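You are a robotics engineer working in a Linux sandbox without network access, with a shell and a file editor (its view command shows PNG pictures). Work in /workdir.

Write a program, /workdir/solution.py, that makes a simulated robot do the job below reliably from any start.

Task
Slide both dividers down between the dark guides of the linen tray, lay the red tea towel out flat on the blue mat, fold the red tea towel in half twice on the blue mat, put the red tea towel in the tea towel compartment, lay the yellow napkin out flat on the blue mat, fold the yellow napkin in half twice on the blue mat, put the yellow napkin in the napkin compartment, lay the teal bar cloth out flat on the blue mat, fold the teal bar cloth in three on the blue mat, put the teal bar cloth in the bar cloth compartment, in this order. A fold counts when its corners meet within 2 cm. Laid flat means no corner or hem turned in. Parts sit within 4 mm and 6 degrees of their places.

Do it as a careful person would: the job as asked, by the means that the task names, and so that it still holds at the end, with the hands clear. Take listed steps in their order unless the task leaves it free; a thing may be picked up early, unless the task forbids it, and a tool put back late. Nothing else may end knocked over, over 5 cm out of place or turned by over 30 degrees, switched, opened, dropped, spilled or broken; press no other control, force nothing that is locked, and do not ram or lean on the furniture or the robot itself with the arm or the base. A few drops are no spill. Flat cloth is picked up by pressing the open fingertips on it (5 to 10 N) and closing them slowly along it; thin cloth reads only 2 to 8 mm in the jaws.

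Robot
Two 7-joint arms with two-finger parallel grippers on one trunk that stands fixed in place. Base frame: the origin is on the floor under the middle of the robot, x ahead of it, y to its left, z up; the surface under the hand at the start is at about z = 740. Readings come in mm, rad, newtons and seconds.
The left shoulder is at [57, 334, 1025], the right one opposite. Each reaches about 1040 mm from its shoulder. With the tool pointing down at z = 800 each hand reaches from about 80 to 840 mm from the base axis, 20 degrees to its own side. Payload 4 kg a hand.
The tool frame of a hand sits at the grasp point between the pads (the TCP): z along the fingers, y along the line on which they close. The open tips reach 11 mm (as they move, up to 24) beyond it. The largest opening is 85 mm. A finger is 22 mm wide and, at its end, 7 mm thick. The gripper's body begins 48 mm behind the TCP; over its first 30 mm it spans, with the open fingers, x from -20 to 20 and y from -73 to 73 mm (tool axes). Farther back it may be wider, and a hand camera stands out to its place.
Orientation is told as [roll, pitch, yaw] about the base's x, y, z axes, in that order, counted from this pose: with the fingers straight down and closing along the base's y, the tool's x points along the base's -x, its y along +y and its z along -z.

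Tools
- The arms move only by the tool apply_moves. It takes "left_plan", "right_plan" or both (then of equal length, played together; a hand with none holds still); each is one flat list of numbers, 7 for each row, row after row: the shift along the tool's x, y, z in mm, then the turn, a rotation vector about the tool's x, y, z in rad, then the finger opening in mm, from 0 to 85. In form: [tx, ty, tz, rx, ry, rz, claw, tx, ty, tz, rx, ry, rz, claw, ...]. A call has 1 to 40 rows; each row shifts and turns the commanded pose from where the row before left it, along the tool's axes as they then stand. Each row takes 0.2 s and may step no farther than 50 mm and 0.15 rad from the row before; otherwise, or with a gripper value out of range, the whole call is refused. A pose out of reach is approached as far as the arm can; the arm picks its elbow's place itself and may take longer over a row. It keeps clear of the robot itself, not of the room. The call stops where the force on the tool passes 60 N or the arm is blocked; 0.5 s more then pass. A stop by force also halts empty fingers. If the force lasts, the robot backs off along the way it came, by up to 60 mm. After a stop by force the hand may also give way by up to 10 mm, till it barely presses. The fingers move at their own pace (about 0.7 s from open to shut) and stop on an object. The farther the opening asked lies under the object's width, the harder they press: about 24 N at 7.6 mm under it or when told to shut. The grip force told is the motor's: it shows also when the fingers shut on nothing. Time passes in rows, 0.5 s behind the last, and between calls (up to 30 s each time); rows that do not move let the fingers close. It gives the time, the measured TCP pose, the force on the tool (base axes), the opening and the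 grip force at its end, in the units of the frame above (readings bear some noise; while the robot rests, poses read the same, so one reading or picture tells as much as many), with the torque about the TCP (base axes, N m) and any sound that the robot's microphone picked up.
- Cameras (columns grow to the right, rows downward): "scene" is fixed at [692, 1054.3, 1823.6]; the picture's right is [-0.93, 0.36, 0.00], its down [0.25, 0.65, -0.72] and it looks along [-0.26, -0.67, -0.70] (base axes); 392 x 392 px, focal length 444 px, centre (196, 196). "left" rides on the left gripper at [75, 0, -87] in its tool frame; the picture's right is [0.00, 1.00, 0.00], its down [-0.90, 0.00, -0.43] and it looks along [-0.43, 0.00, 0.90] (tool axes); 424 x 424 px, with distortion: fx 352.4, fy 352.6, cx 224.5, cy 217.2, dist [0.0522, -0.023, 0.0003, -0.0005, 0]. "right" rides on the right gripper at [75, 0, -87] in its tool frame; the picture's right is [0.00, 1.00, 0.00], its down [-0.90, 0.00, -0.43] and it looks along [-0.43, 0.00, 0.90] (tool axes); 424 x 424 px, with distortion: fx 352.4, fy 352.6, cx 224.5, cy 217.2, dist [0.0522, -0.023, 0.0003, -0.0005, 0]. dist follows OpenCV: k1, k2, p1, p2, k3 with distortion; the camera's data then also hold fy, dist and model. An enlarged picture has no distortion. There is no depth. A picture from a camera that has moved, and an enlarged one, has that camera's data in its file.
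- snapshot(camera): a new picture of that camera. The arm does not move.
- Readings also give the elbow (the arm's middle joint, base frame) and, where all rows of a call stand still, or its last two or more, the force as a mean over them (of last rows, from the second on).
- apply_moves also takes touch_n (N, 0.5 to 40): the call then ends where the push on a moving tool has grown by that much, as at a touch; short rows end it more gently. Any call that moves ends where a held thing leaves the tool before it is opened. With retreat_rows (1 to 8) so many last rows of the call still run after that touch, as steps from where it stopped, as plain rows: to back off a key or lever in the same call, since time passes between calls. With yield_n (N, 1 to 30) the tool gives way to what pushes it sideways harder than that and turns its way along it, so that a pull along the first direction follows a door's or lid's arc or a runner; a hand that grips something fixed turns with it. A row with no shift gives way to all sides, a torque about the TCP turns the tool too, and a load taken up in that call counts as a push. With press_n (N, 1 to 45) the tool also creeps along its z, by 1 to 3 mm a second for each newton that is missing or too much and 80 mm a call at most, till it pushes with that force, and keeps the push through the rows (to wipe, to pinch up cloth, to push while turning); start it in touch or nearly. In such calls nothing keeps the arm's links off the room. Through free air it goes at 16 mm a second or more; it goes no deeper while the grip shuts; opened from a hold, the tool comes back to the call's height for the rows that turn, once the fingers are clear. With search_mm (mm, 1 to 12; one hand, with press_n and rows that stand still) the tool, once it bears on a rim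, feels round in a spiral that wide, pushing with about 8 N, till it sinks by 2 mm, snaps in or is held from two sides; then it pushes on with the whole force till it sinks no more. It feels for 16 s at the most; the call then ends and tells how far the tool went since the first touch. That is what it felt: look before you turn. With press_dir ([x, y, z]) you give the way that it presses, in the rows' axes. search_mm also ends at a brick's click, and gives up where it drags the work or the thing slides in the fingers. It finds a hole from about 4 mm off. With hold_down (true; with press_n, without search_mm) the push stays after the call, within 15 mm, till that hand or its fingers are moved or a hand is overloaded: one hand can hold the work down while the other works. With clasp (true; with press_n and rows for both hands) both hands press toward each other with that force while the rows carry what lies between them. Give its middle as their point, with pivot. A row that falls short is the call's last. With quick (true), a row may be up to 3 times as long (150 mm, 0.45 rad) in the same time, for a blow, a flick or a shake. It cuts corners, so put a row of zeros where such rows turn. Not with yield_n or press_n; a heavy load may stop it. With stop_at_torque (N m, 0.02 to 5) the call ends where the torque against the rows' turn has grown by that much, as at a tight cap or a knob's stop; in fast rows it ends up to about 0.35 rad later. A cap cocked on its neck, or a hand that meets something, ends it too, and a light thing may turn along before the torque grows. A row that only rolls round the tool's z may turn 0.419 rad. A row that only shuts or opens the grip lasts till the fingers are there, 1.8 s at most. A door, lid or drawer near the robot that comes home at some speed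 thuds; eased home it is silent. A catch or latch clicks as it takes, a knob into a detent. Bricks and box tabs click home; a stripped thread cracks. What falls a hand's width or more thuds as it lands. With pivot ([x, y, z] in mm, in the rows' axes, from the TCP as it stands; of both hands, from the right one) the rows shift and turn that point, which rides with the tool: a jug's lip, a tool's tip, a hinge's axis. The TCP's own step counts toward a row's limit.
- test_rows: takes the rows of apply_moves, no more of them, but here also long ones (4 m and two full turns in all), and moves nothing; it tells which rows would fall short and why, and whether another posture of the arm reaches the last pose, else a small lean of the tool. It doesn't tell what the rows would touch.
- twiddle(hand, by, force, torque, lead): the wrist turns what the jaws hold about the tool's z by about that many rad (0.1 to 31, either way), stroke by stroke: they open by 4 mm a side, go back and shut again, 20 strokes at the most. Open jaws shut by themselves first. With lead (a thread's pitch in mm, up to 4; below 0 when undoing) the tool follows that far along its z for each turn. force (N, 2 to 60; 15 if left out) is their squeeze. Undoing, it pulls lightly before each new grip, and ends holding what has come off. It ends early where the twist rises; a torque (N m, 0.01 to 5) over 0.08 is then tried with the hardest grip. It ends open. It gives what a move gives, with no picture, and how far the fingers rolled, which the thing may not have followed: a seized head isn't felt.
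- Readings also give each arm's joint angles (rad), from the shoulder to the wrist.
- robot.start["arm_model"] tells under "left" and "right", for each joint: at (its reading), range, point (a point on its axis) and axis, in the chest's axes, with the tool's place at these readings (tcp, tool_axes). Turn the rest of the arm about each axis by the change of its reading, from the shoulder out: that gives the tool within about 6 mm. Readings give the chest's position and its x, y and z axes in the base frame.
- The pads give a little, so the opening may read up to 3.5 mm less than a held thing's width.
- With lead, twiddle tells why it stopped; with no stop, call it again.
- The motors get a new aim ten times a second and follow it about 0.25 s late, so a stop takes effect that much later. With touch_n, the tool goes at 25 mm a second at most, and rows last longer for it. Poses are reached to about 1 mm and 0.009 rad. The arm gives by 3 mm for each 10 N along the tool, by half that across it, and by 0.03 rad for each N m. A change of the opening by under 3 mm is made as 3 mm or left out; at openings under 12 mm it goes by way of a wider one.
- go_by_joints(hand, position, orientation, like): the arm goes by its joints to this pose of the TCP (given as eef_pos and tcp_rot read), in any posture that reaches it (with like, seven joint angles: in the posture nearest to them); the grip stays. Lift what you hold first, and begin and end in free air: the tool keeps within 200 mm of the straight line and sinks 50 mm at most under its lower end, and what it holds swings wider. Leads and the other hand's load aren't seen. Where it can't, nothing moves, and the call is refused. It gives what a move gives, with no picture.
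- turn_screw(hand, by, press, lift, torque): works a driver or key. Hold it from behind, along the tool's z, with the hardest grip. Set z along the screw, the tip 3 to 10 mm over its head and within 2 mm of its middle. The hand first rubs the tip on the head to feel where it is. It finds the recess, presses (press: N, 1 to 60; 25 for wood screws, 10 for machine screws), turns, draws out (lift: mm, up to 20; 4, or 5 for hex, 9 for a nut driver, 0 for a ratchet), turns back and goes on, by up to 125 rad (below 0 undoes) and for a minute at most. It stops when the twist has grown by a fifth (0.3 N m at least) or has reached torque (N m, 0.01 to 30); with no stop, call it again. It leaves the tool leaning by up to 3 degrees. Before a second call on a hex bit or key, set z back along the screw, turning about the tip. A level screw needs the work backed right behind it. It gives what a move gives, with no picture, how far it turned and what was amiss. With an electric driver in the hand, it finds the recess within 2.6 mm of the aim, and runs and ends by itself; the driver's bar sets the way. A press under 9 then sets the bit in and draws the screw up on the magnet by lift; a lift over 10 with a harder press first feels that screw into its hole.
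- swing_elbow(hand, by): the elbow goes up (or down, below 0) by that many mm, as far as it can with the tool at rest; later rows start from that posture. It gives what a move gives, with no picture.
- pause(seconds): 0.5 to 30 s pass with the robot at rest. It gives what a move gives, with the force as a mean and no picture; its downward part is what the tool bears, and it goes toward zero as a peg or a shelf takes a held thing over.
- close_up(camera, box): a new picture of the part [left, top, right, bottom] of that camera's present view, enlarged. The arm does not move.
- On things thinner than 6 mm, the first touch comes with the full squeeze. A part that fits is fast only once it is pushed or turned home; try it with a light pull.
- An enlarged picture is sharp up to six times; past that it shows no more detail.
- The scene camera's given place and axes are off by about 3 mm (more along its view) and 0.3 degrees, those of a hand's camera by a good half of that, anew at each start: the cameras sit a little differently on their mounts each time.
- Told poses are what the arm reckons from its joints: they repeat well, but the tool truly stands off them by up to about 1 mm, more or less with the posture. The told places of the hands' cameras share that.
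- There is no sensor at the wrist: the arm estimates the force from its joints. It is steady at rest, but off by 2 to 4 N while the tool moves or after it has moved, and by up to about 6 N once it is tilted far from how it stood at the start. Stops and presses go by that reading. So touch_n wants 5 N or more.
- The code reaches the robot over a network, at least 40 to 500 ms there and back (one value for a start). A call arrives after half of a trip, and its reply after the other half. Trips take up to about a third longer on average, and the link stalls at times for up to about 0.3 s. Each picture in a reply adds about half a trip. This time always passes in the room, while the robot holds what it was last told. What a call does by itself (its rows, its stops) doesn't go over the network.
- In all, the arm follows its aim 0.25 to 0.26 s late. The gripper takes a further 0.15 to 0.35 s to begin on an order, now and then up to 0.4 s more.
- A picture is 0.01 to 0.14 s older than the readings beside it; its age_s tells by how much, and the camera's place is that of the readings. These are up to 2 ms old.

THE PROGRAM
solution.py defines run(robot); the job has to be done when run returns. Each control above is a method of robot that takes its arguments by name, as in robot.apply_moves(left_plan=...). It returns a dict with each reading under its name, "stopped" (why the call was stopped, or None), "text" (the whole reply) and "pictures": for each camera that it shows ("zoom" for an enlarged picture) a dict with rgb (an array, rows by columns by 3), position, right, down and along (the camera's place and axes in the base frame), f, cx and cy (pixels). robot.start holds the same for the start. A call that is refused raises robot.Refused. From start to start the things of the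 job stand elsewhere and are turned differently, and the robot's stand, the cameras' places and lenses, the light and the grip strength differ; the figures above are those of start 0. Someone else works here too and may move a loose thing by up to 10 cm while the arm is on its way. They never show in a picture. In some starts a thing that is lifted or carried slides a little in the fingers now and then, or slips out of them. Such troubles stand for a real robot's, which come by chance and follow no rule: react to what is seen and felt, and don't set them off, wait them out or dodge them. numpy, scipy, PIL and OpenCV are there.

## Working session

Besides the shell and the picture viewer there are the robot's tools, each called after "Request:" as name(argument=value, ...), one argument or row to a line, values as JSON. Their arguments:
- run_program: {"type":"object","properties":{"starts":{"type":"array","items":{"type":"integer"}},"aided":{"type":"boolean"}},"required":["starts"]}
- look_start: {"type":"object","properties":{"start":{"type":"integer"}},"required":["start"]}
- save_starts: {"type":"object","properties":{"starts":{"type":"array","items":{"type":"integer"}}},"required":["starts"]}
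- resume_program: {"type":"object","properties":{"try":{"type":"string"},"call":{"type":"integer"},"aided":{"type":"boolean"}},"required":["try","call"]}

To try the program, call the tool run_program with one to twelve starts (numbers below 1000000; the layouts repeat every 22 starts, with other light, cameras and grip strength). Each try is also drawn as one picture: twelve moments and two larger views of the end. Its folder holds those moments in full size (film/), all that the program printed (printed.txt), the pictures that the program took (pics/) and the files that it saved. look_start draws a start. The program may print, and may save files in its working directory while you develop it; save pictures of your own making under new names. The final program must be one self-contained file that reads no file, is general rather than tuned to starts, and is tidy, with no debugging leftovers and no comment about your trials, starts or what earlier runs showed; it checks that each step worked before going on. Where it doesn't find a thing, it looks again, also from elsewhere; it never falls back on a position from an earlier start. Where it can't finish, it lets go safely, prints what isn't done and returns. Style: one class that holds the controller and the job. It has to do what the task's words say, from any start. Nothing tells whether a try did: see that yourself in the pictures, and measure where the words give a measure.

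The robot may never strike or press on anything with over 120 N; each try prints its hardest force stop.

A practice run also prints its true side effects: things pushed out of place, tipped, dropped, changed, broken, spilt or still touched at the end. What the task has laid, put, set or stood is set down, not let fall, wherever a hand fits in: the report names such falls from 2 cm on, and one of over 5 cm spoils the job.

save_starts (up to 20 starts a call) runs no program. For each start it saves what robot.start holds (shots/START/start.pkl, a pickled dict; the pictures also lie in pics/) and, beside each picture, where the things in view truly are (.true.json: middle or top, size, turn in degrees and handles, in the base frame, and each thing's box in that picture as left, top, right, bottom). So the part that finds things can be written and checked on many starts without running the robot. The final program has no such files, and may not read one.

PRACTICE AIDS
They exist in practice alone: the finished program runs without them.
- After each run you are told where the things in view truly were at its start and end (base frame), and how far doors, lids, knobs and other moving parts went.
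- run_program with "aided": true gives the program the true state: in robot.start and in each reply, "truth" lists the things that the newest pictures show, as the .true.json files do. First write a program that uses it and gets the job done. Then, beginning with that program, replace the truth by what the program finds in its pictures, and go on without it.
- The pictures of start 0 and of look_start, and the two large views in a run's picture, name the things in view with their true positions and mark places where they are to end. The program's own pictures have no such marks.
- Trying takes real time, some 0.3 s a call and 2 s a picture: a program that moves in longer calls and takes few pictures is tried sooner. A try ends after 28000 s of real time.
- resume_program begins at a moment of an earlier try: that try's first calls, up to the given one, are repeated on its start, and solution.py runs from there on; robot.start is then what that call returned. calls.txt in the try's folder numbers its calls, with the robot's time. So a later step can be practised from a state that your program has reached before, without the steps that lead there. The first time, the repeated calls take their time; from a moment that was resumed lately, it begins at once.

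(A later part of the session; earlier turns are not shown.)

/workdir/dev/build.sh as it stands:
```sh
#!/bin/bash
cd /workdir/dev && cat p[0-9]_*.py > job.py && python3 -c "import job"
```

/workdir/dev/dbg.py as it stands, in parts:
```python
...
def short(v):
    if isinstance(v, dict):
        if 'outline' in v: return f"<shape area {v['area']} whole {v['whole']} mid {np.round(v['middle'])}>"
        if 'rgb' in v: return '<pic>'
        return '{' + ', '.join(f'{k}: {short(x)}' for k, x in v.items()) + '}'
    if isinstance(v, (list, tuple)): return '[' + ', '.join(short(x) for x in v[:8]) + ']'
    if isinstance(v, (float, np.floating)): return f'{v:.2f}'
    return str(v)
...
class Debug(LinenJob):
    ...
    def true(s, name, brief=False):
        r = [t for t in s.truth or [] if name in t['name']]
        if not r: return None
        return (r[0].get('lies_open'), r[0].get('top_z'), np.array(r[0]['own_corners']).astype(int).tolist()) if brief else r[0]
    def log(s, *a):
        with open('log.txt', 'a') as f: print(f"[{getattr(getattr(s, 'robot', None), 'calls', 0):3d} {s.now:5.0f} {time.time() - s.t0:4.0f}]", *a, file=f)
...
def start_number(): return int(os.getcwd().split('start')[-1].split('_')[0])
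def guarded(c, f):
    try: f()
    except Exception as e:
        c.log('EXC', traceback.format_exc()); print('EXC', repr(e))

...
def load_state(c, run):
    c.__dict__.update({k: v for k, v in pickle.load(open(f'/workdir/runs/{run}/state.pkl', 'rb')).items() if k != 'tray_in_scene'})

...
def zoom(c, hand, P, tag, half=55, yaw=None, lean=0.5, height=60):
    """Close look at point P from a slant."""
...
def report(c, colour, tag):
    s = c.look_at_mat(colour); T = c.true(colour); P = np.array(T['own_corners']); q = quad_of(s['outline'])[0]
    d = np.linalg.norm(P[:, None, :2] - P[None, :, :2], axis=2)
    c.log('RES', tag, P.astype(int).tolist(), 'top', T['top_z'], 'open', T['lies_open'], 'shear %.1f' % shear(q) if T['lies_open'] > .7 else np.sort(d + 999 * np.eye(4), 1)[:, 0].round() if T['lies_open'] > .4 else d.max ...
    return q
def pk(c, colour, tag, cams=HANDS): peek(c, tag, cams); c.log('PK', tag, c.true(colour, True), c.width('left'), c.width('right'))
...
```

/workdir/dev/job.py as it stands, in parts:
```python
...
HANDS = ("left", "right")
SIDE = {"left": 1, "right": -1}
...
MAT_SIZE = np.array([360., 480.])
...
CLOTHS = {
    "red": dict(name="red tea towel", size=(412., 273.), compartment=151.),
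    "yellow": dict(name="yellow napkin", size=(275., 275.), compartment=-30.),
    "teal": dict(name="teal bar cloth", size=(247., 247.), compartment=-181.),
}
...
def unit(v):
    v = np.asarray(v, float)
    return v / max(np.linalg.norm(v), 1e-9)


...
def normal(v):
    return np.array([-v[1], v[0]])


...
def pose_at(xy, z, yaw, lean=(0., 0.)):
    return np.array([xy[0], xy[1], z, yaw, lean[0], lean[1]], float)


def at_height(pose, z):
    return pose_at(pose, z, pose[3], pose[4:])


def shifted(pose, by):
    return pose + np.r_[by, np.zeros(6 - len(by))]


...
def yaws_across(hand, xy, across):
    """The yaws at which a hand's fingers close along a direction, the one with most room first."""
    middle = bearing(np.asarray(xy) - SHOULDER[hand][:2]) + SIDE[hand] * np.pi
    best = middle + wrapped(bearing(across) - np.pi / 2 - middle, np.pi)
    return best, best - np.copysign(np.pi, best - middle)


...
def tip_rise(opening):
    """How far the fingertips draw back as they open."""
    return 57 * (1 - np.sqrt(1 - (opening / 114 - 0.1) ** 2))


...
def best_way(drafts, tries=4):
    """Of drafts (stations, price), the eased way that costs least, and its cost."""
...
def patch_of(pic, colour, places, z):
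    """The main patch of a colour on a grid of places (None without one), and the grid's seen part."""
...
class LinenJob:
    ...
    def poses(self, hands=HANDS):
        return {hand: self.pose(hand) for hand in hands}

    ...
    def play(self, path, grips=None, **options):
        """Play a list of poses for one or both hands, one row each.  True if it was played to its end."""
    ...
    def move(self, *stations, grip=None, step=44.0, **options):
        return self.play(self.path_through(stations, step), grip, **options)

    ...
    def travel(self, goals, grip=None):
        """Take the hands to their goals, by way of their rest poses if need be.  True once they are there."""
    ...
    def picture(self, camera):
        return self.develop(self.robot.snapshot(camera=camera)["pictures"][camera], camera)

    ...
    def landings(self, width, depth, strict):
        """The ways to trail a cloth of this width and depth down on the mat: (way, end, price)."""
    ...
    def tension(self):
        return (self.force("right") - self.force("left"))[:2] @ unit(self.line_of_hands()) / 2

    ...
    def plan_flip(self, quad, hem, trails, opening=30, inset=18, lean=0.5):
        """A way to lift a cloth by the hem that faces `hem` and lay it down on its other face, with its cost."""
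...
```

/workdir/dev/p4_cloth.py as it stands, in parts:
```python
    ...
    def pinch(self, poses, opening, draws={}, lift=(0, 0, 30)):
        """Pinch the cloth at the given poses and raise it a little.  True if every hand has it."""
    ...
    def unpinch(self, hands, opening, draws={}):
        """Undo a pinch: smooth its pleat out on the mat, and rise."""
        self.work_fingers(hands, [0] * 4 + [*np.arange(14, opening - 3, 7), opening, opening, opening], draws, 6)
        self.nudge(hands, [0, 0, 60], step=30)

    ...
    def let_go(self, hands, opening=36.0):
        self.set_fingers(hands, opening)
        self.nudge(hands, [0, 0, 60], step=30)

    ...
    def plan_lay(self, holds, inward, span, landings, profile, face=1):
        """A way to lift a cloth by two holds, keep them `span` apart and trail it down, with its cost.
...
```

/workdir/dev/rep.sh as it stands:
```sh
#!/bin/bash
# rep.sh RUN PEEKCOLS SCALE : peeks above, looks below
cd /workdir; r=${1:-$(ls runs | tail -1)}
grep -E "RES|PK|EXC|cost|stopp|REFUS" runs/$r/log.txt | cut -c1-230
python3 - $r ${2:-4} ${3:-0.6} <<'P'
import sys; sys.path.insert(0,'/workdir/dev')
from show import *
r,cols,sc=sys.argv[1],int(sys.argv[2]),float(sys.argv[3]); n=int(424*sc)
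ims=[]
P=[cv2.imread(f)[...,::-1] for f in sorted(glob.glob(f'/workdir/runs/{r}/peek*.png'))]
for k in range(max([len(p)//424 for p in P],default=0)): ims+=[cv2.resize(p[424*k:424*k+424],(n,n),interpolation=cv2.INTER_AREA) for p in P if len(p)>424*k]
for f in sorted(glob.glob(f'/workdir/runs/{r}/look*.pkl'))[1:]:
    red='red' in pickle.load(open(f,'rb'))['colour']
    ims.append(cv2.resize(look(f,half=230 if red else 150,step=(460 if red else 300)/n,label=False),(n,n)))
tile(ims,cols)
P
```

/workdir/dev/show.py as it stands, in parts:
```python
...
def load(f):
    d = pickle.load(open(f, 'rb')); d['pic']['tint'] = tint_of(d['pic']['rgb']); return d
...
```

```bash
cd /workdir; r=$(ls runs | tail -1); cut -c1-260 runs/$r/log.txt | grep -v '^\[.*\]   [TQ] ' | head -50; dev/rep.sh "" 4 0.7 >/dev/null
```

```text
[  0     0    0] J [0.302, 0.365, -0.4, 1.281, 0.141, 1.527, -2.255] [-0.023, 0.284, -0.579, 1.408, 0.159, 1.489, -2.122]
[  1   113    3]     . go_by 0  l[ 399  400 1066] w85.1 F[ 0.1 -1.9 -0.7] j[-0.3  0.1 -0.1  1.7  0.   1.3 -1.4]
[  2   116    6]     . go_by 0  r[ 400 -440 1066] w85.1 F[ 2.7 -0.4  1.2] j[-0.4  0.1 -0.2  1.7  0.   1.4 -1.3]
[  2   116    6] > look_at_mat red
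[  3   119    9]     . apply 8  l[ 442   90 1098] w85.1 F[-0.6 -0.6 -0.7] j[ 0.3  0.4 -0.4  1.3  0.1  1.5 -2.3] r[ 442 -169 1097] w85.1 F[ 0.6 -0.3  0.2] j[ 0.1  0.3 -0.4  1.4  0.1  1.5 -2.1]
[  5   119   10] RES flat [[318, 161, 744], [576, 169, 747], [592, -243, 743], [318, -236, 743]] top 754.0 open 0.98 shear 0.6
[  5   119   10] cost 0.15816392975346819
[  5   119   10] > pinch {left: [571.62 147.96 742.     4.73   0.     0.  ], right: [ 579.22 -226.23  742.     -4.69   -0.      0.  ]} 30
[  6   122   14]     . apply 8  l[572 147 831] w30.4 F[-0.9 -0.1 -0.9] j[ 0.2  0.8 -0.3  1.4  0.3  0.9 -2.1] r[ 579 -225  831] w30.0 F[ 0.5 -0.2  1.1] j[ 0.   0.8 -0.3  1.5  0.2  0.9 -1.9]
[  7   123   15]     . apply 1  l[571 148 798] w30.4 F[-1.   0.  -0.2] j[ 0.2  0.8 -0.3  1.5  0.3  0.9 -2.1] r[ 580 -227  798] w30.0 F[ 2.4  0.3 -1.3] j[ 0.1  0.8 -0.2  1.5  0.2  0.8 -1.9]
[  8   125   17]     . apply 5 {'touch_n': 7} l[572 148 772] w30.4 F[-0.8 -0.8  0.3] j[ 0.2  0.9 -0.3  1.5  0.3  0.8 -2.2] r[ 579 -226  772] w30.0 F[ 1.6 -0.3  0.7] j[ 0.1  0.8 -0.2  1.5  0.2  0.8 -1.9]
[  9   129   31]     . apply 11 {'press_n': 10} l[573 146 768] w2.0 F[-2.4 -0.2  9.9] j[ 0.2  0.9 -0.3  1.5  0.3  0.8 -2.2] r[ 580 -225  767] w2.0 F[-0.2 -1.8 10.6] j[ 0.1  0.9 -0.2  1.5  0.2  0.8 -1.9]
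[ 10   130   35]     . apply 1  l[572 147 792] w2.0 F[-0.5 -0.9  0.2] j[ 0.2  0.8 -0.3  1.5  0.3  0.9 -2.1] r[ 579 -225  792] w2.0 F[-0.3 -0.6 -0.3] j[ 0.1  0.8 -0.2  1.5  0.2  0.8 -1.9]
[ 10   130   35] < pinch True
[ 11   133   48]     . apply 8  l[ 588  154 1041] w2.0 F[-0.6 -1.5  0.3] j[ 0.2  0.6 -0.3  1.   0.2  1.5 -2. ] r[ 588 -218 1040] w2.0 F[ 1.2 -1.  -1.9] j[ 0.1  0.6 -0.2  1.1  0.1  1.5 -1.9]
[ 12   136   64]     . apply 14  l[315 151 777] w2.0 F[ 0.3 -0.8  0.2] j[ 1.5  0.7  0.7  2.5  0.5  0.  -3.1] r[ 316 -212  780] w2.0 F[ 2.2 -1.3  1.1] j[ 1.2  0.6  0.5  2.5  0.7  0.2 -3. ]
[ 13   138   67]     . apply 1  l[315 151 777] w30.0 F[ 0.5 -0.3  0. ] j[ 1.5  0.7  0.7  2.5  0.5  0.  -3.1] r[ 316 -212  781] w30.0 F[ 1.9 -1.7  0.1] j[ 1.2  0.6  0.5  2.5  0.7  0.2 -3. ]
[ 14   139   70]     . apply 2  l[314 150 837] w30.0 F[-0.6 -1.2 -0.8] j[ 1.6  0.5  0.8  2.4  0.4  0.3 -2.8] r[ 316 -213  840] w30.0 F[ 1.9 -0.4  1.2] j[ 1.2  0.4  0.5  2.4  0.5  0.4 -2.8]
[ 14   139   70] > look_at_mat red
[ 15   141   74]     . apply 8  l[ 440   88 1096] w85.1 F[-0.6 -0.3 -0.6] j[ 1.   0.4  0.7  1.3 -0.2  1.5 -1.9] r[ 439 -169 1097] w85.1 F[ 2.1 -2.   1. ] j[ 0.8  0.2  0.5  1.4 -0.1  1.5 -1.9]
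[ 17   141   76] RES flip [[569, 177, 753], [306, 176, 757], [301, -232, 758], [562, -222, 758]] top 758.0 open 0.99 shear -0.0
[ 17   141   76] cost 0.0
[ 18   147   85]     . apply 25  l[322 161 826] w43.6 F[-1.2 -0.7 -0.1] j[ 0.6  0.4  0.   2.2 -0.   0.5  1. ] r[ 324 -217  826] w43.9 F[ 0.  -1.4  0.3] j[ 0.4  0.4 -0.   2.3  0.   0.5  1.2]
[ 19   148   89]     . apply 3  l[323 162 769] w43.6 F[-0.1 -0.1  1.4] j[ 0.6  0.6  0.   2.3 -0.1  0.3  1.1] r[ 323 -218  769] w43.9 F[ 0.5 -0.5  0.5] j[ 0.4  0.5 -0.   2.4  0.   0.2  1.2]
[ 20   150   94]     . apply 1  l[323 162 770] w2.3 F[-0.4 -0.2  2.4] j[ 0.6  0.6  0.   2.3 -0.1  0.3  1.1] r[ 323 -218  770] w2.0 F[-0.4 -0.3  0.2] j[ 0.4  0.5 -0.   2.4  0.   0.2  1.2]
[ 22   150   96] PK shut (0.92, 765.0, [[553, 182, 752], [322, 175, 755], [309, -233, 744], [552, -219, 758]]) 2.3 2.0
[ 23   153  109]     . apply 13  l[547 162 784] w2.3 F[-0.9 -1.6  0.4] j[ 0.3  1.   0.   1.2 -0.1  1.2  1.4] r[ 548 -218  784] w2.0 F[ 2.4 -1.5  1.6] j[ 0.2  0.9 -0.   1.3 -0.1  1.2  1.4]
[ 25   153  112] PK end (0.45, 778.0, [[552, 180, 754], [542, 174, 770], [526, -231, 754], [556, -220, 758]]) 2.3 2.0
[ 26   155  117]     . apply 1  l[547 162 784] w30.4 F[-1.  -1.5  0.4] j[ 0.3  1.   0.   1.2 -0.1  1.2  1.4] r[ 547 -218  784] w30.0 F[ 1.9 -1.4  1.4] j[ 0.2  0.9 -0.   1.3 -0.1  1.2  1.4]
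[ 27   156  121]     . apply 2  l[547 162 844] w30.4 F[-1.8  0.2  0.5] j[ 0.3  0.9  0.   1.2 -0.1  1.4  1.3] r[ 547 -217  844] w30.0 F[ 0.9 -1.1 -1.7] j[ 0.2  0.9 -0.   1.2 -0.   1.3  1.4]
[ 27   156  121] > look_at_mat red
[ 28   161  127]     . apply 25  l[ 443   90 1097] w85.1 F[-0.4 -0.5  0.2] j[ 1.1  0.4  0.9  1.3 -0.3  1.6 -1.8] r[ 443 -170 1097] w85.1 F[ 0.4 -1.6  0.3] j[ 1.   0.3  0.8  1.4 -0.2  1.5 -1.8]
[ 30   161  129] RES 1 [[554, 182, 750], [574, 173, 756], [537, -226, 762], [562, -226, 751]] top 765.0 open 0.46 [22. 22. 25. 25.]
[ 31   164  131]     . apply 9  l[552 269 824] w85.1 F[-1.  -0.4  1.1] j[ 0.2  0.8  0.6  1.7 -1.   1.2 -0.7] r[ 443 -170 1096] w85.1 F[-1.1 -3.5 -0.2] j[ 1.   0.3  0.8  1.4 -0.2  1.5 -1.8]
```

View /workdir/dev/v.png

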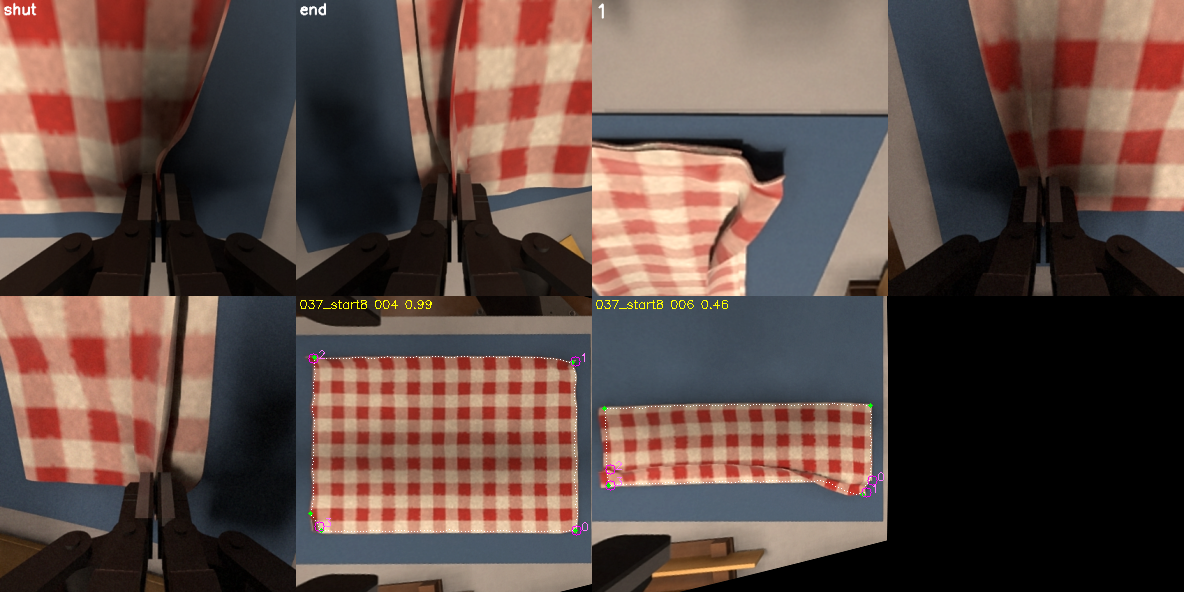

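```bash
cd /workdir; for n in 0 1 2 3 4 5 6 7 8 9 10 11; do echo -n "$n: "; grep -E "RES 1" runs/022_start$n/log.txt | cut -c1-150; echo; done | grep -v '^$'; python3 -c "import mujoco" ; pip list 2>/dev/null | head -40; which gcc g++ cc clang
```

```text
0: [ 86   186  417] RES 1 [[277, -73, 749], [550, -84, 751], [567, -83, 750], [293, -80, 745]] top 753.0 pairs [18. 17. 17. 18.]
1: [ 84   220  475] RES 1 [[339, -41, 756], [338, -38, 754], [607, -51, 751], [606, -45, 749]] top 756.0 pairs [4. 4. 6. 6.]
2: 
3: [192   500 1045] RES 1 [[568, -42, 750], [558, -29, 747], [284, -29, 743], [314, -55, 749]] top 765.0 pairs [17. 17. 40. 40.]
4: [124   354  823] RES 1 [[556, 87, 745], [282, 65, 754], [291, 73, 767], [558, 84, 750]] top 768.0 pairs [ 6. 18. 18.  6.]
5: [229   548 1096] RES 1 [[275, -36, 757], [295, -39, 748], [555, -41, 755], [546, -56, 750]] top 766.0 pairs [22. 22. 18. 18.]
6: [ 74   177  383] RES 1 [[572, 48, 751], [297, 40, 746], [289, 44, 744], [559, 54, 760]] top 765.0 pairs [17.  9.  9. 17.]
7: [ 95   224  497] RES 1 [[610, -34, 748], [340, -39, 751], [329, -42, 745], [595, -44, 745]] top 763.0 pairs [18. 13. 13. 18.]
8: [ 59   135  276] RES 1 [[287, 79, 756], [554, 74, 743], [564, 44, 743], [297, 58, 753]] top 763.0 pairs [23. 32. 32. 23.]
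9: [194   456  911] RES 1 [[290, 26, 743], [560, 41, 746], [564, 40, 747], [314, 12, 742]] top 766.0 pairs [28.  4.  4. 28.]
10: [162   416  858] RES 1 [[331, 31, 751], [602, 30, 743], [613, 18, 743], [338, 20, 744]] top 762.0 pairs [15. 16. 16. 15.]
11: [185   454  894] RES 1 [[556, 43, 743], [291, 46, 753], [285, 36, 743], [555, 35, 743]] top 763.0 pairs [ 8. 15. 15.  8.]which: no gcc in (/usr/local/sbin:/usr/local/bin:/usr/sbin:/usr/bin:/sbin:/bin)
which: no g++ in (/usr/local/sbin:/usr/local/bin:/usr/sbin:/usr/bin:/sbin:/bin)
which: no cc in (/usr/local/sbin:/usr/local/bin:/usr/sbin:/usr/bin:/sbin:/bin)
which: no clang in (/usr/local/sbin:/usr/local/bin:/usr/sbin:/usr/bin:/sbin:/bin)
```

```bash
cd /workdir; for r in runs/032* runs/033* runs/034*; do echo $r; grep -E "RES|PK" $r/log.txt | cut -c1-170; done; sed -n 1,60p runs/033*/solution.py; python3 - <<'E'
import json
for n in range(22):
    T={t['name']:t for t in json.load(open(f'/workdir/shots/{n}/pics/000_scene.true.json'))['things']}
    print(n, T['blue mat']['top'][:2], end='; ')
E
```

```text
runs/032_start8
[  0     0    0] RES t 833.7899169921875
[  3   111    2] RES flat [[318, 161, 744], [576, 169, 747], [592, -243, 743], [318, -236, 743]] top 754.0 open 0.98 shear 0.7
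[ 12   138   77] RES shifts [array([16., 23.]), array([ 6., 30.])] (0.51, 899.0, [[288, -40, 888], [549, -25, 876], [572, 93, 743], [302, 100, 743]])
[ 14   141   88] PK end (0.47, 762.0, [[298, 103, 751], [559, 109, 748], [571, 101, 743], [300, 99, 743]]) 2.0 2.0
[ 19   148  105] RES 1 [[294, 128, 745], [560, 138, 749], [572, 125, 743], [300, 132, 743]] top 757.0 open 0.48 [ 7. 18. 18.  7.]
[ 28   171  191] RES shifts [array([-1.,  3.]), array([ 24., -18.])] (0.28, 850.0, [[457, 66, 743], [378, 82, 846], [407, 84, 823], [514, 84, 748]])
[ 30   173  200] PK end (0.25, 780.0, [[460, 65, 743], [443, 75, 776], [461, 76, 747], [514, 83, 748]]) 2.6 3.3
[ 35   179  222] RES 2 [[472, 65, 743], [464, 78, 766], [470, 74, 746], [531, 84, 743]] top 769.0 open 0.28 67.0
[ 35   179  222] RES t 56.06549048423767
runs/033_start9
[  0     0    0] RES t 84.98952436447144
[  3   110    3] RES flat [[301, -157, 743], [300, 116, 743], [564, 122, 743], [567, -142, 756]] top 761.0 open 0.95 shear -1.0
[ 12   131   56] RES shifts [array([-10.98,  35.01]), array([-2.98, 28.  ])] (0.53, 846.0, [[549, 63, 743], [282, 104, 743], [289, -32, 834], [532, -34, 846]])
[ 14   134   63] PK end (0.45, 764.0, [[549, 63, 743], [282, 109, 743], [282, 74, 751], [525, 67, 761]]) 2.0 1.6
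[ 19   141   78] RES 1 [[551, 68, 743], [286, 111, 743], [284, 77, 745], [528, 76, 759]] top 765.0 open 0.45 [24. 34. 34. 24.]
[ 28   164  163] RES shifts [array([ 4.02, 24.  ]), array([-2.99, 10.  ])] (0.29, 851.0, [[385, 40, 804], [490, 81, 743], [477, 71, 743], [374, 25, 851]])
[ 30   166  172] PK end (0.27, 781.0, [[446, 55, 743], [495, 81, 743], [482, 71, 743], [448, 41, 781]]) 2.8 2.8
[ 35   172  192] RES 2 [[443, 53, 744], [498, 86, 743], [487, 74, 743], [461, 49, 779]] top 779.0 open 0.28 64.0
[ 35   172  192] RES t 276.7102417945862
runs/034_start8
[  3   111    2] RES flat [[318, 161, 744], [576, 169, 747], [592, -243, 743], [318, -236, 743]] top 754.0 open 0.98 shear -0.7
[  8   123   18] RES w 2.0 2.3
[ 14   133   46] RES 1 [[319, -226, 762], [578, -234, 769], [595, -245, 743], [320, -237, 743]] top 769.0 open 0.49 [11. 20. 20. 11.]
[ 21   147   81] RES w 4.3 4.0
[ 23   147   83] PK lift (0.41, 788.0, [[359, -224, 775], [578, -234, 769], [597, -243, 743], [362, -238, 770]]) 4.3 4.0
[ 26   150  105] PK end (0.23, 777.0, [[559, -226, 771], [581, -242, 762], [597, -242, 743], [559, -238, 764]]) 4.3 3.6
[ 29   152  114] PK open (0.24, 776.0, [[561, -228, 776], [581, -251, 750], [597, -243, 743], [560, -245, 770]]) 30.4 29.7
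[ 33   156  124] RES 2 [[594, -232, 769], [580, -254, 743], [597, -243, 743], [570, -246, 767]] top 771.0 open 0.24 28.0
[ 41   178  176] RES w 5.0
[ 42   178  177] PK staple (0.22, 778.0, [[612, -218, 766], [595, -245, 743], [609, -237, 743], [567, -247, 755]]) 56.4 5.0
[ 47   190  210] RES 3 [[592, -230, 749], [566, -250, 743], [581, -240, 743], [540, -248, 760]] top 776.0 open 0.24 55.0
import sys; sys.path.insert(0, '/workdir/dev')
from dbg import *
def run(robot):
    n = start_number(); c = Debug(robot)
    colour = ('red', 'yellow')[n % 2]
    def go():
        load_state(c, f'022_start{n}'); c.hook = lambda tag: pk(c, colour, tag, ['right'])
        c.log('RES t', time.time() % 1000)
        q = report(c, colour, 'flat')
        way, cost = c.plan_fold(q, {8: Y, 9: X}[n], (Y, -Y), 30); c.log('cost', cost)
        c.fold_in_half(colour, way, 30)
        q = report(c, colour, '1')
        way, cost = min((c.plan_fold(q, h, (X, -X), 46) for h in (X, -X)), key=lambda o: o[1]); c.log('cost', cost)
        c.fold_in_half(colour, way, 46)
        q = report(c, colour, '2')
        c.log('RES t', time.time() % 1000)
    guarded(c, go)
0 [440.0, 10.0]; 1 [490.0, -40.0]; 2 [440.0, 10.0]; 3 [440.0, -90.0]; 4 [440.0, -90.0]; 5 [440.0, -90.0]; 6 [440.0, 210.0]; 7 [490.0, -40.0]; 8 [440.0, -40.0]; 9 [440.0, 10.0]; 10 [490.0, -140.0]; 11 [440.0, 10.0]; 12 [440.0, 10.0]; 13 [440.0, -90.0]; 14 [440.0, -90.0]; 15 [440.0, -90.0]; 16 [440.0, 10.0]; 17 [440.0, -90.0]; 18 [440.0, -90.0]; Traceback (most recent call last):
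  File "<stdin>", line 4, in <module>
KeyError: 'blue mat'
```

```bash
cd /workdir; cp dev/p5_fold.py dev/old_p5.txt; cat > dev/p5_fold.py <<'E'

    # ------------------------------------------------------------------ folding

    @staticmethod
    def facing(quad, way):
        """A figure's corners, beginning with the two of the side that lies farthest along a way."""
        return np.roll(quad, -np.argmax((quad + np.roll(quad, -1, 0)) @ way), 0)

    def plan_first_fold(self, quad, hem, trail):
        """A way to lift a cloth by the hem that faces `hem`, trail it down on its other face and turn back over it."""
        quad = self.facing(quad, hem)
        along = unit(quad[1] - quad[0])
        inward = normal(along)
        width, depth = np.linalg.norm(quad[1] - quad[0]), inward @ (quad[2] + quad[3] - quad[0] - quad[1]) / 2
        spots = quad[:2] + [self.INSET * along, -self.INSET * along] + 14 * inward
        hang = depth - 36
        profile = [(75, hang + 25, 0), (85 - hang / 2, hang / 2 + 10, 0), (22 - hang, 60, 0.2), (-depth / 2, 85, 0), (-75, 62, 0), (-42, 8, 0)]
        far = self.mat - trail * (MAT_SIZE[0] / 2 - 60) + [0, np.clip(-self.mat[1], -1, 1) * max((MAT_SIZE[1] - width) / 2 - 40, 0)]
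        return self.plan_lay([(spot, inward) for spot in spots], inward, width - 2 * self.INSET - 1, [(trail, far, 0)], profile, -1)

    def corner_near(self, pic, colour, guess, ahead, aside):
        """The corner of a flat cloth where the hems that face `ahead` and `aside` meet, near a guess; or None."""
        steps = np.arange(-75, 46.)
        places = guess + steps[:, None, None] * ahead + steps[:, None] * aside
        patch, seen = patch_of(pic, colour, places, self.level + 2)
        if patch is None:
            return None
        corner = np.array([75, 75])
        for _ in range(2):
            for axis, (near, far) in enumerate(((20, 55), (15, 40))):
                strip = slice(max(corner[1 - axis] - far, 0), max(corner[1 - axis] - near, 1))
                rows, view = (patch[:, strip], seen[:, strip]) if axis == 0 else (patch[strip].T, seen[strip].T)
                ends = [np.flatnonzero(row)[-1] for row, clear in zip(rows.T, view.T) if row.any() and clear[min(np.flatnonzero(row)[-1] + 3, 120)]]
                if len(ends) < 8:
                    return None
                corner[axis] = np.median(ends)
        return places[corner[0], corner[1]]
E
sed -i '/^    # ------------------------------------------------------------------ folding/,$d' dev/p4_cloth.py; tail -5 dev/p4_cloth.py; dev/build.sh
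cat >> dev/dbg.py <<'E'

def first_fold(c, colour, q, release='free', land=42, ways=None):
    options = [(*c.plan_first_fold(q, hem, t), t) for hem, t in ways or [(X, -X), (-X, X)]]
    c.log('cost', [round(o[1], 2) for o in options])
    way, cost, trail = min(options, key=lambda o: o[1])
    assert c.pinch(way[0], 30); c.move(*way[2:6]); c.move(*way[5:-1], step=32)
    goals = {}
    for h in HANDS:
        aside = SIDE[h] * Y; guess = way[-1][h][:2] - 42 * trail + c.INSET * aside
        pic = c.picture(h); k = c.corner_near(pic, colour, guess, -trail, aside)
        c.log('RES corner', h, guess.round(), k, c.true(colour, True))
        goals[h] = shifted(way[-1][h], (k - guess if k is not None else 0 * guess) + (land - 42) * trail)
    line = way[-1]['left'][:2] - way[-1]['right'][:2]; now = goals['left'][:2] - goals['right'][:2]
    fix = unit(now) * (np.linalg.norm(line) - np.linalg.norm(now)) / 2
    goals = {h: shifted(goals[h], SIDE[h] * fix) for h in HANDS}
    pk(c, colour, 'look')
    c.move(goals, step=20)
    pk(c, colour, 'end')
    if release == 'free': c.let_go(HANDS, 36)
    else: c.unpinch(HANDS, 40, {h: trail for h in HANDS})
    return report(c, colour, '1')
E
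cat > solution.py <<'E'
import sys; sys.path.insert(0, '/workdir/dev')
from dbg import *
def run(robot):
    n = start_number(); c = Debug(robot)
    colour = ('red', 'yellow')[n % 2]
    def go():
        load_state(c, f'022_start{n}')
        q = report(c, colour, 'flat')
        q = first_fold(c, colour, q, 'free', ways=[(X, X), (-X, X)])
        P = np.array(c.true(colour)['own_corners'])
        zoom(c, 'left', P[P[:, 1].argmax()], '1', 70)
    guarded(c, go)
E
```

```text
            if quad is not None:
                return quad
            self.open_further(shape, colour, 0.3 + 0.1 * count)
        raise Stuck(f"the {CLOTHS[colour]['name']} does not lie flat")
```

Request:
resume_program(
  try="022_start8",
  call=47,
  aided=true,
)

```text
start 8: the program ran to its end; ended at 149 s after 24 calls; force stops 0; side effects: none; picture: runs/038_start8/film.png
truly, at the start (base frame, mm): bamboo divider middle [677.0, -122.0, 766.0], turned -85.0 degrees; bamboo divider middle [727.0, -117.0, 766.0], turned -85.0 degrees; red tea towel middle [688.0, 349.0, 758.0], its own corners [[763.0, 408.0, 741.0], [805.0, 365.0, 745.0], [734.0, 302.0, 754.0], [554.0, 365.0, 741.0]], 25% lying open; blue mat top [440.0, -40.0, 742.0], turned -90.0 degrees; tea towel compartment top [676.0, -460.0, 748.0], turned -90.0 degrees; yellow napkin middle [404.0, 351.0, 757.0], its own corners [[381.0, 439.0, 741.0], [351.0, 309.0, 742.0], [431.0, 243.0, 742.0], [447.0, 455.0, 742.0]], 33% lying open; napkin compartment top [495.0, -460.0, 748.0], turned -90.0 degrees; teal bar cloth middle [732.0, 127.0, 763.0], its own corners [[790.0, 148.0, 743.0], [723.0, 70.0, 743.0], [797.0, 123.0, 754.0], [692.0, 239.0, 746.0]], 26% lying open; bar cloth compartment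 top [344.0, -460.0, 748.0], turned -90.0 degrees; bamboo linen tray middle [525.0, -460.0, 764.0], turned -90.0 degrees
truly, at the end (base frame, mm): bamboo divider middle [677.0, -122.0, 766.0], turned -85.0 degrees; bamboo divider middle [727.0, -117.0, 766.0], turned -85.0 degrees; red tea towel middle [390.0, -36.0, 746.0], its own corners [[348.0, 163.0, 747.0], [314.0, 169.0, 743.0], [309.0, -245.0, 743.0], [377.0, -230.0, 745.0]], 56% lying open; blue mat top [440.0, -40.0, 742.0], turned -90.0 degrees; tea towel compartment top [676.0, -460.0, 748.0], turned -90.0 degrees; yellow napkin middle [404.0, 351.0, 757.0], its own corners [[381.0, 439.0, 741.0], [351.0, 309.0, 742.0], [430.0, 243.0, 741.0], [446.0, 455.0, 742.0]], 33% lying open; napkin compartment top [495.0, -460.0, 748.0], turned -90.0 degrees; teal bar cloth middle [732.0, 127.0, 763.0], its own corners [[790.0, 148.0, 743.0], [723.0, 70.0, 743.0], [797.0, 123.0, 754.0], [692.0, 239.0, 746.0]], 26% lying open; bar cloth compartment top [344.0, -460.0, 748.0], turned -90.0 degrees; divider rest middle [702.0, -120.0, 750.0], turned -85.0 degrees
```

```bash
cd /workdir; dev/rep.sh "" 4 0.7; r=$(ls runs | tail -1); grep reach runs/$r/log.txt | cut -c1-400
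```

```text
[  3   111    2] RES flat [[318, 161, 744], [576, 169, 747], [592, -243, 743], [318, -236, 743]] top 754.0 open 0.98 shear -0.7
[  3   111    3] cost [inf, np.float64(0.0)]
[ 11   136   61] RES corner left [321. 161.] [314.06 169.42] (0.58, 814.0, [[394, 164, 799], [317, 170, 743], [301, -243, 743], [391, -239, 780]])
[ 12   136   62] RES corner right [ 321. -241.] [ 303.06 -241.37] (0.59, 814.0, [[394, 164, 799], [317, 170, 743], [301, -243, 743], [391, -239, 780]])
[ 14   136   64] PK look (0.59, 814.0, [[394, 164, 799], [317, 170, 743], [301, -243, 743], [391, -239, 780]]) 2.3 1.7
[ 17   138   71] PK end (0.54, 766.0, [[355, 168, 745], [315, 170, 743], [297, -242, 743], [362, -232, 744]]) 2.3 1.7
[ 22   146   81] RES 1 [[348, 163, 747], [314, 169, 743], [309, -245, 743], [377, -230, 745]] top 766.0 open 0.56 [35. 35. 70. 70.]
```

View /workdir/dev/v.png

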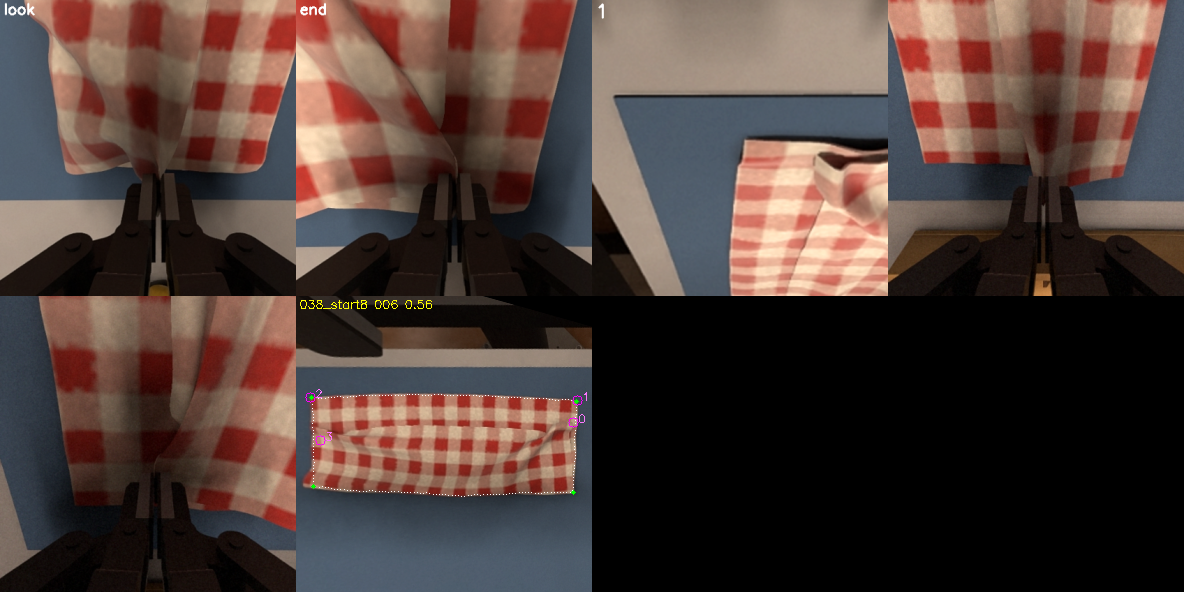

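```bash
cd /workdir
python3 - <<'E'
s=open('/workdir/dev/p5_fold.py').read()
a=s.index('    def plan_first_fold'); b=s.index('    def corner_near')
new='''    def plan_flip(self, quad, hem, trail):
        """A way to lift a cloth by the hem that faces `hem` and trail it down on its other face, with its cost."""
        quad = self.facing(quad, hem)
        along = unit(quad[1] - quad[0])
        inward = normal(along)
        width, depth = np.linalg.norm(quad[1] - quad[0]), inward @ (quad[2] + quad[3] - quad[0] - quad[1]) / 2
        spots = quad[:2] + [self.INSET * along, -self.INSET * along] + 14 * inward
        profile = [(depth + 5, depth + 5, 0), (depth / 2, depth / 2 + 5, 0), (10, 14, 0.4)]
        landing = max(self.landings(width, depth, True), key=lambda landing: landing[0] @ trail)
        return self.plan_lay([(spot, inward) for spot in spots], inward, width - 2 * self.INSET - 1, [landing], profile, -1)

    def plan_carry_over(self, starts, ends, low, lean):
        """A way to take a hem that is gripped at `starts` over the cloth to `ends`, with its cost."""
        forth = unit((ends - starts).mean(0))
        half = np.linalg.norm(ends - starts, axis=1).mean() / 2
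        keys = [(0, 4, 0, 20), (0.08, 0.3 * half + 10, 0, 4), (0.3, 0.76 * half + low / 2, 0, 1), (0.6, 0.76 * half + low / 2, 0.6, 1),
                (0.8, 0.5 * half + low, 1, 1), (1, low, 1, 4)]
        drafts = []
        for hands in itertools.permutations(HANDS, len(starts)):
            for yaws in itertools.product(*[yaws_across(hand, start, forth) for hand, start in zip(hands, starts)]):
                drafts.append(([({hand: pose_at(start + share * (end - start), self.level + z, yaw, part * lean * forth)
                                  for hand, start, end, yaw in zip(hands, starts, ends, yaws)}, rocking) for share, z, part, rocking in keys], 0))
        return best_way(drafts)

'''
open('/workdir/dev/p5_fold.py','w').write(s[:a]+new+s[b:])
s=open('/workdir/dev/dbg.py').read()
s=s[:s.index('def first_fold')]+'''def flip(c, colour, q, ways=None):
    options = [(*c.plan_flip(q, hem, t), t) for hem, t in ways or [(X, -X), (-X, X)]]
    c.log('cost', [round(o[1], 2) for o in options])
    way, cost, trail = min(options, key=lambda o: o[1])
    assert c.pinch(way[0], 30); c.move(*way[2:6]); c.move(*way[5:], step=32)
    c.let_go(HANDS, 30)
    return report(c, colour, 'flip'), trail
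def first_fold(c, colour, q, trail, pull=8, land=22, low=12, lean=0.3, peeks=True):
    q = c.facing(q, trail); along = unit(q[1] - q[0]); forth = normal(along); ins = np.array([14 * along, -14 * along])
    depth = CLOTHS[colour]['size'][1]
    starts = q[:2] + ins; starts += np.outer((q[[3, 2]] - starts) @ forth - depth + 30, forth)
    ends = q[[3, 2]] + ins - land * forth
    way, cost = c.plan_carry_over(starts, ends, low, lean); c.log('cost', cost, short(way[0]))
    c.travel({h: at_height(shifted(p, -20 * forth), c.level + 60) for h, p in way[0].items()}, 40)
    c.move({h: at_height(shifted(p, -20 * forth), c.level + 6 - tip_rise(40)) for h, p in way[0].items()}, step=20)
    c.play([{h: at_height(shifted(p, -w / 2 * forth), c.level + 6 - tip_rise(w)) for h, p in way[0].items()} for w in (40, 40, 30, 20, 10, 0, 0, 0)], [20, 0, 0, 0, 0, 0, 0, 0])
    if peeks: pk(c, colour, 'shut')
    line = unit(way[0]['left'][:2] - way[0]['right'][:2]); span = np.linalg.norm(way[0]['left'][:2] - way[0]['right'][:2]) + pull
    def taut(poses):
        now = poses['left'][:2] - poses['right'][:2]; fix = unit(now) * (span - np.linalg.norm(now)) / 2
        return {h: shifted(poses[h], SIDE[h] * fix) for h in HANDS}
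    c.move(*[taut(p) for p in way[1:-1]], step=30); c.log('RES tension', c.tension())
    if peeks: pk(c, colour, 'look')
    c.move(taut(way[-1]), step=20)
    if peeks: pk(c, colour, 'end')
    c.let_go(HANDS, 50)
    return report(c, colour, '1')
'''
open('/workdir/dev/dbg.py','w').write(s)
E
dev/build.sh
cat > solution.py <<'E'
import sys; sys.path.insert(0, '/workdir/dev')
from dbg import *
def run(robot):
    n = start_number(); c = Debug(robot)
    colour = ('red', 'yellow')[n % 2]
    def go():
        load_state(c, f'022_start{n}')
        q = report(c, colour, 'flat')
        q, trail = flip(c, colour, q, [(-X, X)])
        q = first_fold(c, colour, q, trail)
        P = np.array(c.true(colour)['own_corners'])
        zoom(c, 'left', P[P[:, 1].argmax()], '1', 70)
    guarded(c, go)
E
```

```text
(no output)
```

Request:
resume_program(
  try="022_start8",
  call=47,
  aided=true,
)

```text
start 8: the program ran to its end; ended at 168 s after 33 calls; force stops 0; side effects: none; picture: runs/039_start8/film.png
truly, at the start (base frame, mm): bamboo divider middle [677.0, -122.0, 766.0], turned -85.0 degrees; bamboo divider middle [727.0, -117.0, 766.0], turned -85.0 degrees; red tea towel middle [688.0, 349.0, 758.0], its own corners [[763.0, 408.0, 741.0], [805.0, 365.0, 745.0], [734.0, 302.0, 754.0], [554.0, 365.0, 741.0]], 25% lying open; blue mat top [440.0, -40.0, 742.0], turned -90.0 degrees; tea towel compartment top [676.0, -460.0, 748.0], turned -90.0 degrees; yellow napkin middle [404.0, 351.0, 757.0], its own corners [[381.0, 439.0, 741.0], [351.0, 309.0, 742.0], [431.0, 243.0, 742.0], [447.0, 455.0, 742.0]], 33% lying open; napkin compartment top [495.0, -460.0, 748.0], turned -90.0 degrees; teal bar cloth middle [732.0, 127.0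, 763.0], its own corners [[790.0, 148.0, 743.0], [723.0, 70.0, 743.0], [797.0, 123.0, 754.0], [692.0, 239.0, 746.0]], 26% lying open; bar cloth compartment top [344.0, -460.0, 748.0], turned -90.0 degrees; bamboo linen tray middle [525.0, -460.0, 764.0], turned -90.0 degrees
truly, at the end (base frame, mm): bamboo divider middle [677.0, -122.0, 766.0], turned -85.0 degrees; bamboo divider middle [727.0, -117.0, 766.0], turned -85.0 degrees; red tea towel middle [423.0, -34.0, 745.0], its own corners [[520.0, 174.0, 753.0], [325.0, 169.0, 743.0], [287.0, -239.0, 743.0], [509.0, -235.0, 744.0]], 82% lying open; blue mat top [440.0, -40.0, 742.0], turned -90.0 degrees; tea towel compartment top [676.0, -460.0, 748.0], turned -90.0 degrees; yellow napkin middle [404.0, 351.0, 757.0], its own corners [[381.0, 439.0, 741.0], [351.0, 309.0, 742.0], [430.0, 243.0, 741.0], [446.0, 455.0, 742.0]], 33% lying open; napkin compartment top [495.0, -460.0, 748.0], turned -90.0 degrees; teal bar cloth middle [732.0, 127.0, 763.0], its own corners [[790.0, 148.0, 743.0], [723.0, 70.0, 743.0], [797.0, 123.0, 754.0], [692.0, 239.0, 746.0]], 26% lying open; bar cloth compartment top [344.0, -460.0, 748.0], turned -90.0 degrees; divider rest middle [702.0, -120.0, 750.0], turned -85.0 degrees
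```

```bash
cd /workdir; dev/rep.sh "" 5 0.6; r=$(ls runs | tail -1); grep reach runs/$r/log.txt | cut -c1-400
```

```text
[  3   111    2] RES flat [[318, 161, 744], [576, 169, 747], [592, -243, 743], [318, -236, 743]] top 754.0 open 0.98 shear -0.6
[  3   111    2] cost [np.float64(0.0)]
[ 15   142   82] RES flip [[520, 174, 753], [325, 169, 743], [287, -239, 743], [509, -235, 744]] top 768.0 open 0.82 shear -3.2
[ 15   142   82] cost 0.10528802169315779 {right: [ 522.79 -218.46  746.     -1.66    0.      0.  ], left: [551.74 112.21 746.     4.62   0.     0.  ]}
[ 20   152   99] PK shut (0.82, 768.0, [[520, 174, 753], [325, 169, 743], [287, -239, 743], [509, -235, 744]]) 0.0 0.0
[ 21   155  103] RES tension -1.0613112583332593
[ 23   155  105] PK look (0.82, 768.0, [[520, 174, 753], [325, 169, 743], [287, -239, 743], [509, -235, 744]]) 0.0 0.0
[ 26   157  108] PK end (0.82, 768.0, [[520, 174, 753], [325, 169, 743], [287, -239, 743], [509, -235, 744]]) 0.0 0.0
[ 31   165  117] RES 1 [[520, 174, 753], [325, 169, 743], [287, -239, 743], [509, -235, 744]] top 768.0 open 0.82 shear -3.3
```

View /workdir/dev/v.png

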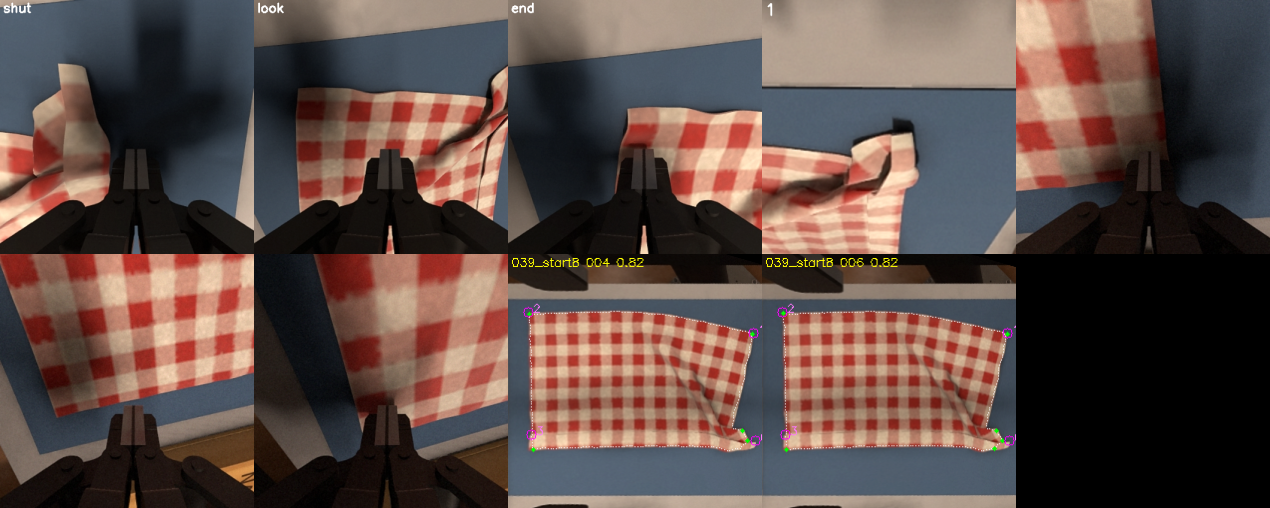

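```bash
cd /workdir; sed -n 6,22p runs/039_start8/log.txt | cut -c1-330; ls runs/039_start8/film
```

```text
[  3   111    2] cost [np.float64(0.0)]
[  3   111    2] > pinch {left: [334.99 148.94 742.     1.57   0.     0.  ], right: [ 333.92 -224.74  742.     -1.57    0.      0.  ]} 30
[  4   117    7]     . apply 25  l[335 148 831] w30.4 F[-0.1 -1.2  0.9] j[-0.1  0.6 -1.   2.2  0.8  0.7  0.2] r[ 334 -224  831] w30.0 F[ 0.7 -1.7  2.4] j[-0.4  0.6 -1.1  2.3  0.9  0.7  0.3]
[  5   118    8]     . apply 1  l[336 148 798] w30.4 F[-0.2 -0.8  0.8] j[-0.   0.7 -0.9  2.2  0.9  0.7  0.1] r[ 335 -224  798] w30.0 F[ 2.5 -0.9 -0.4] j[-0.3  0.7 -0.9  2.3  1.   0.7  0.2]
[  6   119   11]     . apply 6 {'touch_n': 7} l[335 149 773] w30.4 F[ 0.9 -0.7  0.8] j[ 0.   0.7 -0.8  2.2  1.   0.6  0. ] r[ 334 -225  773] w30.0 F[ 1.2 -1.4  0.7] j[-0.2  0.7 -0.8  2.3  1.1  0.6  0. ]
[  7   128   36]     . apply 11 {'press_n': 10} l[335 148 768] w6.9 F[-2.1 -0.7 10.2] j[ 0.   0.7 -0.8  2.2  1.   0.6 -0. ] r[ 334 -224  767] w1.7 F[ 1.6 -0.6 11.5] j[-0.2  0.7 -0.8  2.3  1.2  0.6  0. ]
[  8   129   41]     . apply 1  l[335 150 794] w2.3 F[-0.5 -0.2 -0.1] j[-0.   0.7 -0.8  2.2  0.9  0.7  0.1] r[ 334 -225  794] w1.7 F[ 1.4 -0.8  0.7] j[-0.3  0.7 -0.9  2.3  1.   0.6  0.1]
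[  8   129   41] < pinch True
[  9   131   50]     . apply 8  l[ 265  154 1041] w2.3 F[-1.9 -1.6  0.3] j[-0.9  0.3 -1.8  1.9  0.3  1.3  0.5] r[ 264 -218 1040] w1.7 F[ 3.1 -1.2  0. ] j[-1.2  0.4 -2.1  2.   0.4  1.4  0.6]
[ 10   135   68]     . apply 14  l[538 154 778] w2.3 F[-1.  -0.7 -0.6] j[-0.1  1.2 -0.9  1.1  0.6  1.5  0.9] r[ 537 -219  778] w1.7 F[ 1.4 -1.   1.2] j[-0.2  1.2 -0.9  1.2  0.7  1.5  0.9]
[ 11   136   74]     . apply 1  l[538 154 778] w30.4 F[-0.9 -0.6 -0.3] j[-0.1  1.2 -0.9  1.1  0.6  1.5  0.9] r[ 537 -218  778] w29.7 F[ 1.6 -0.8  0.8] j[-0.2  1.2 -0.9  1.2  0.7  1.5  0.9]
[ 12   137   76]     . apply 2  l[538 154 839] w30.4 F[-0.4  0.6  0.6] j[-0.1  1.1 -0.9  1.1  0.6  1.6  0.9] r[ 536 -218  838] w29.7 F[-0.3 -2.6 -0.8] j[-0.2  1.1 -1.   1.1  0.6  1.6  0.9]
[ 12   137   76] > look_at_mat red
[ 13   142   80]     . apply 25  l[ 441   89 1096] w85.1 F[ 0.  -0.7 -0.9] j[ 0.4  0.3 -0.3  1.3  0.1  1.5 -2.2] r[ 442 -171 1097] w85.1 F[ 1.9  0.8 -1.1] j[ 0.1  0.3 -0.4  1.4  0.1  1.5 -2.1]
[ 15   142   82]   T (0.82, 768.0, [[520, 174, 753], [325, 169, 743], [287, -239, 743], [509, -235, 744]])
[ 15   142   82]   Q [[280, -237], [533, -232], [528, 126], [308, 171]] sides [409. 253. 358. 225.] misfit 18.9 blunt [ 9.2  0.4  9.4 18.5] [np.float64(3.5), np.float64(8.5), None, np.float64(0.5), np.float64(1.0)]
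[ 15   142   82] RES flip [[520, 174, 753], [325, 169, 743], [287, -239, 743], [509, -235, 744]] top 768.0 open 0.82 shear -3.2
00_110s.png
01_117s.png
02_117s.png
03_127s.png
04_135s.png
05_135s.png
06_142s.png
07_142s.png
08_153s.png
09_165s.png
10_165s.png
11_168s.png
```

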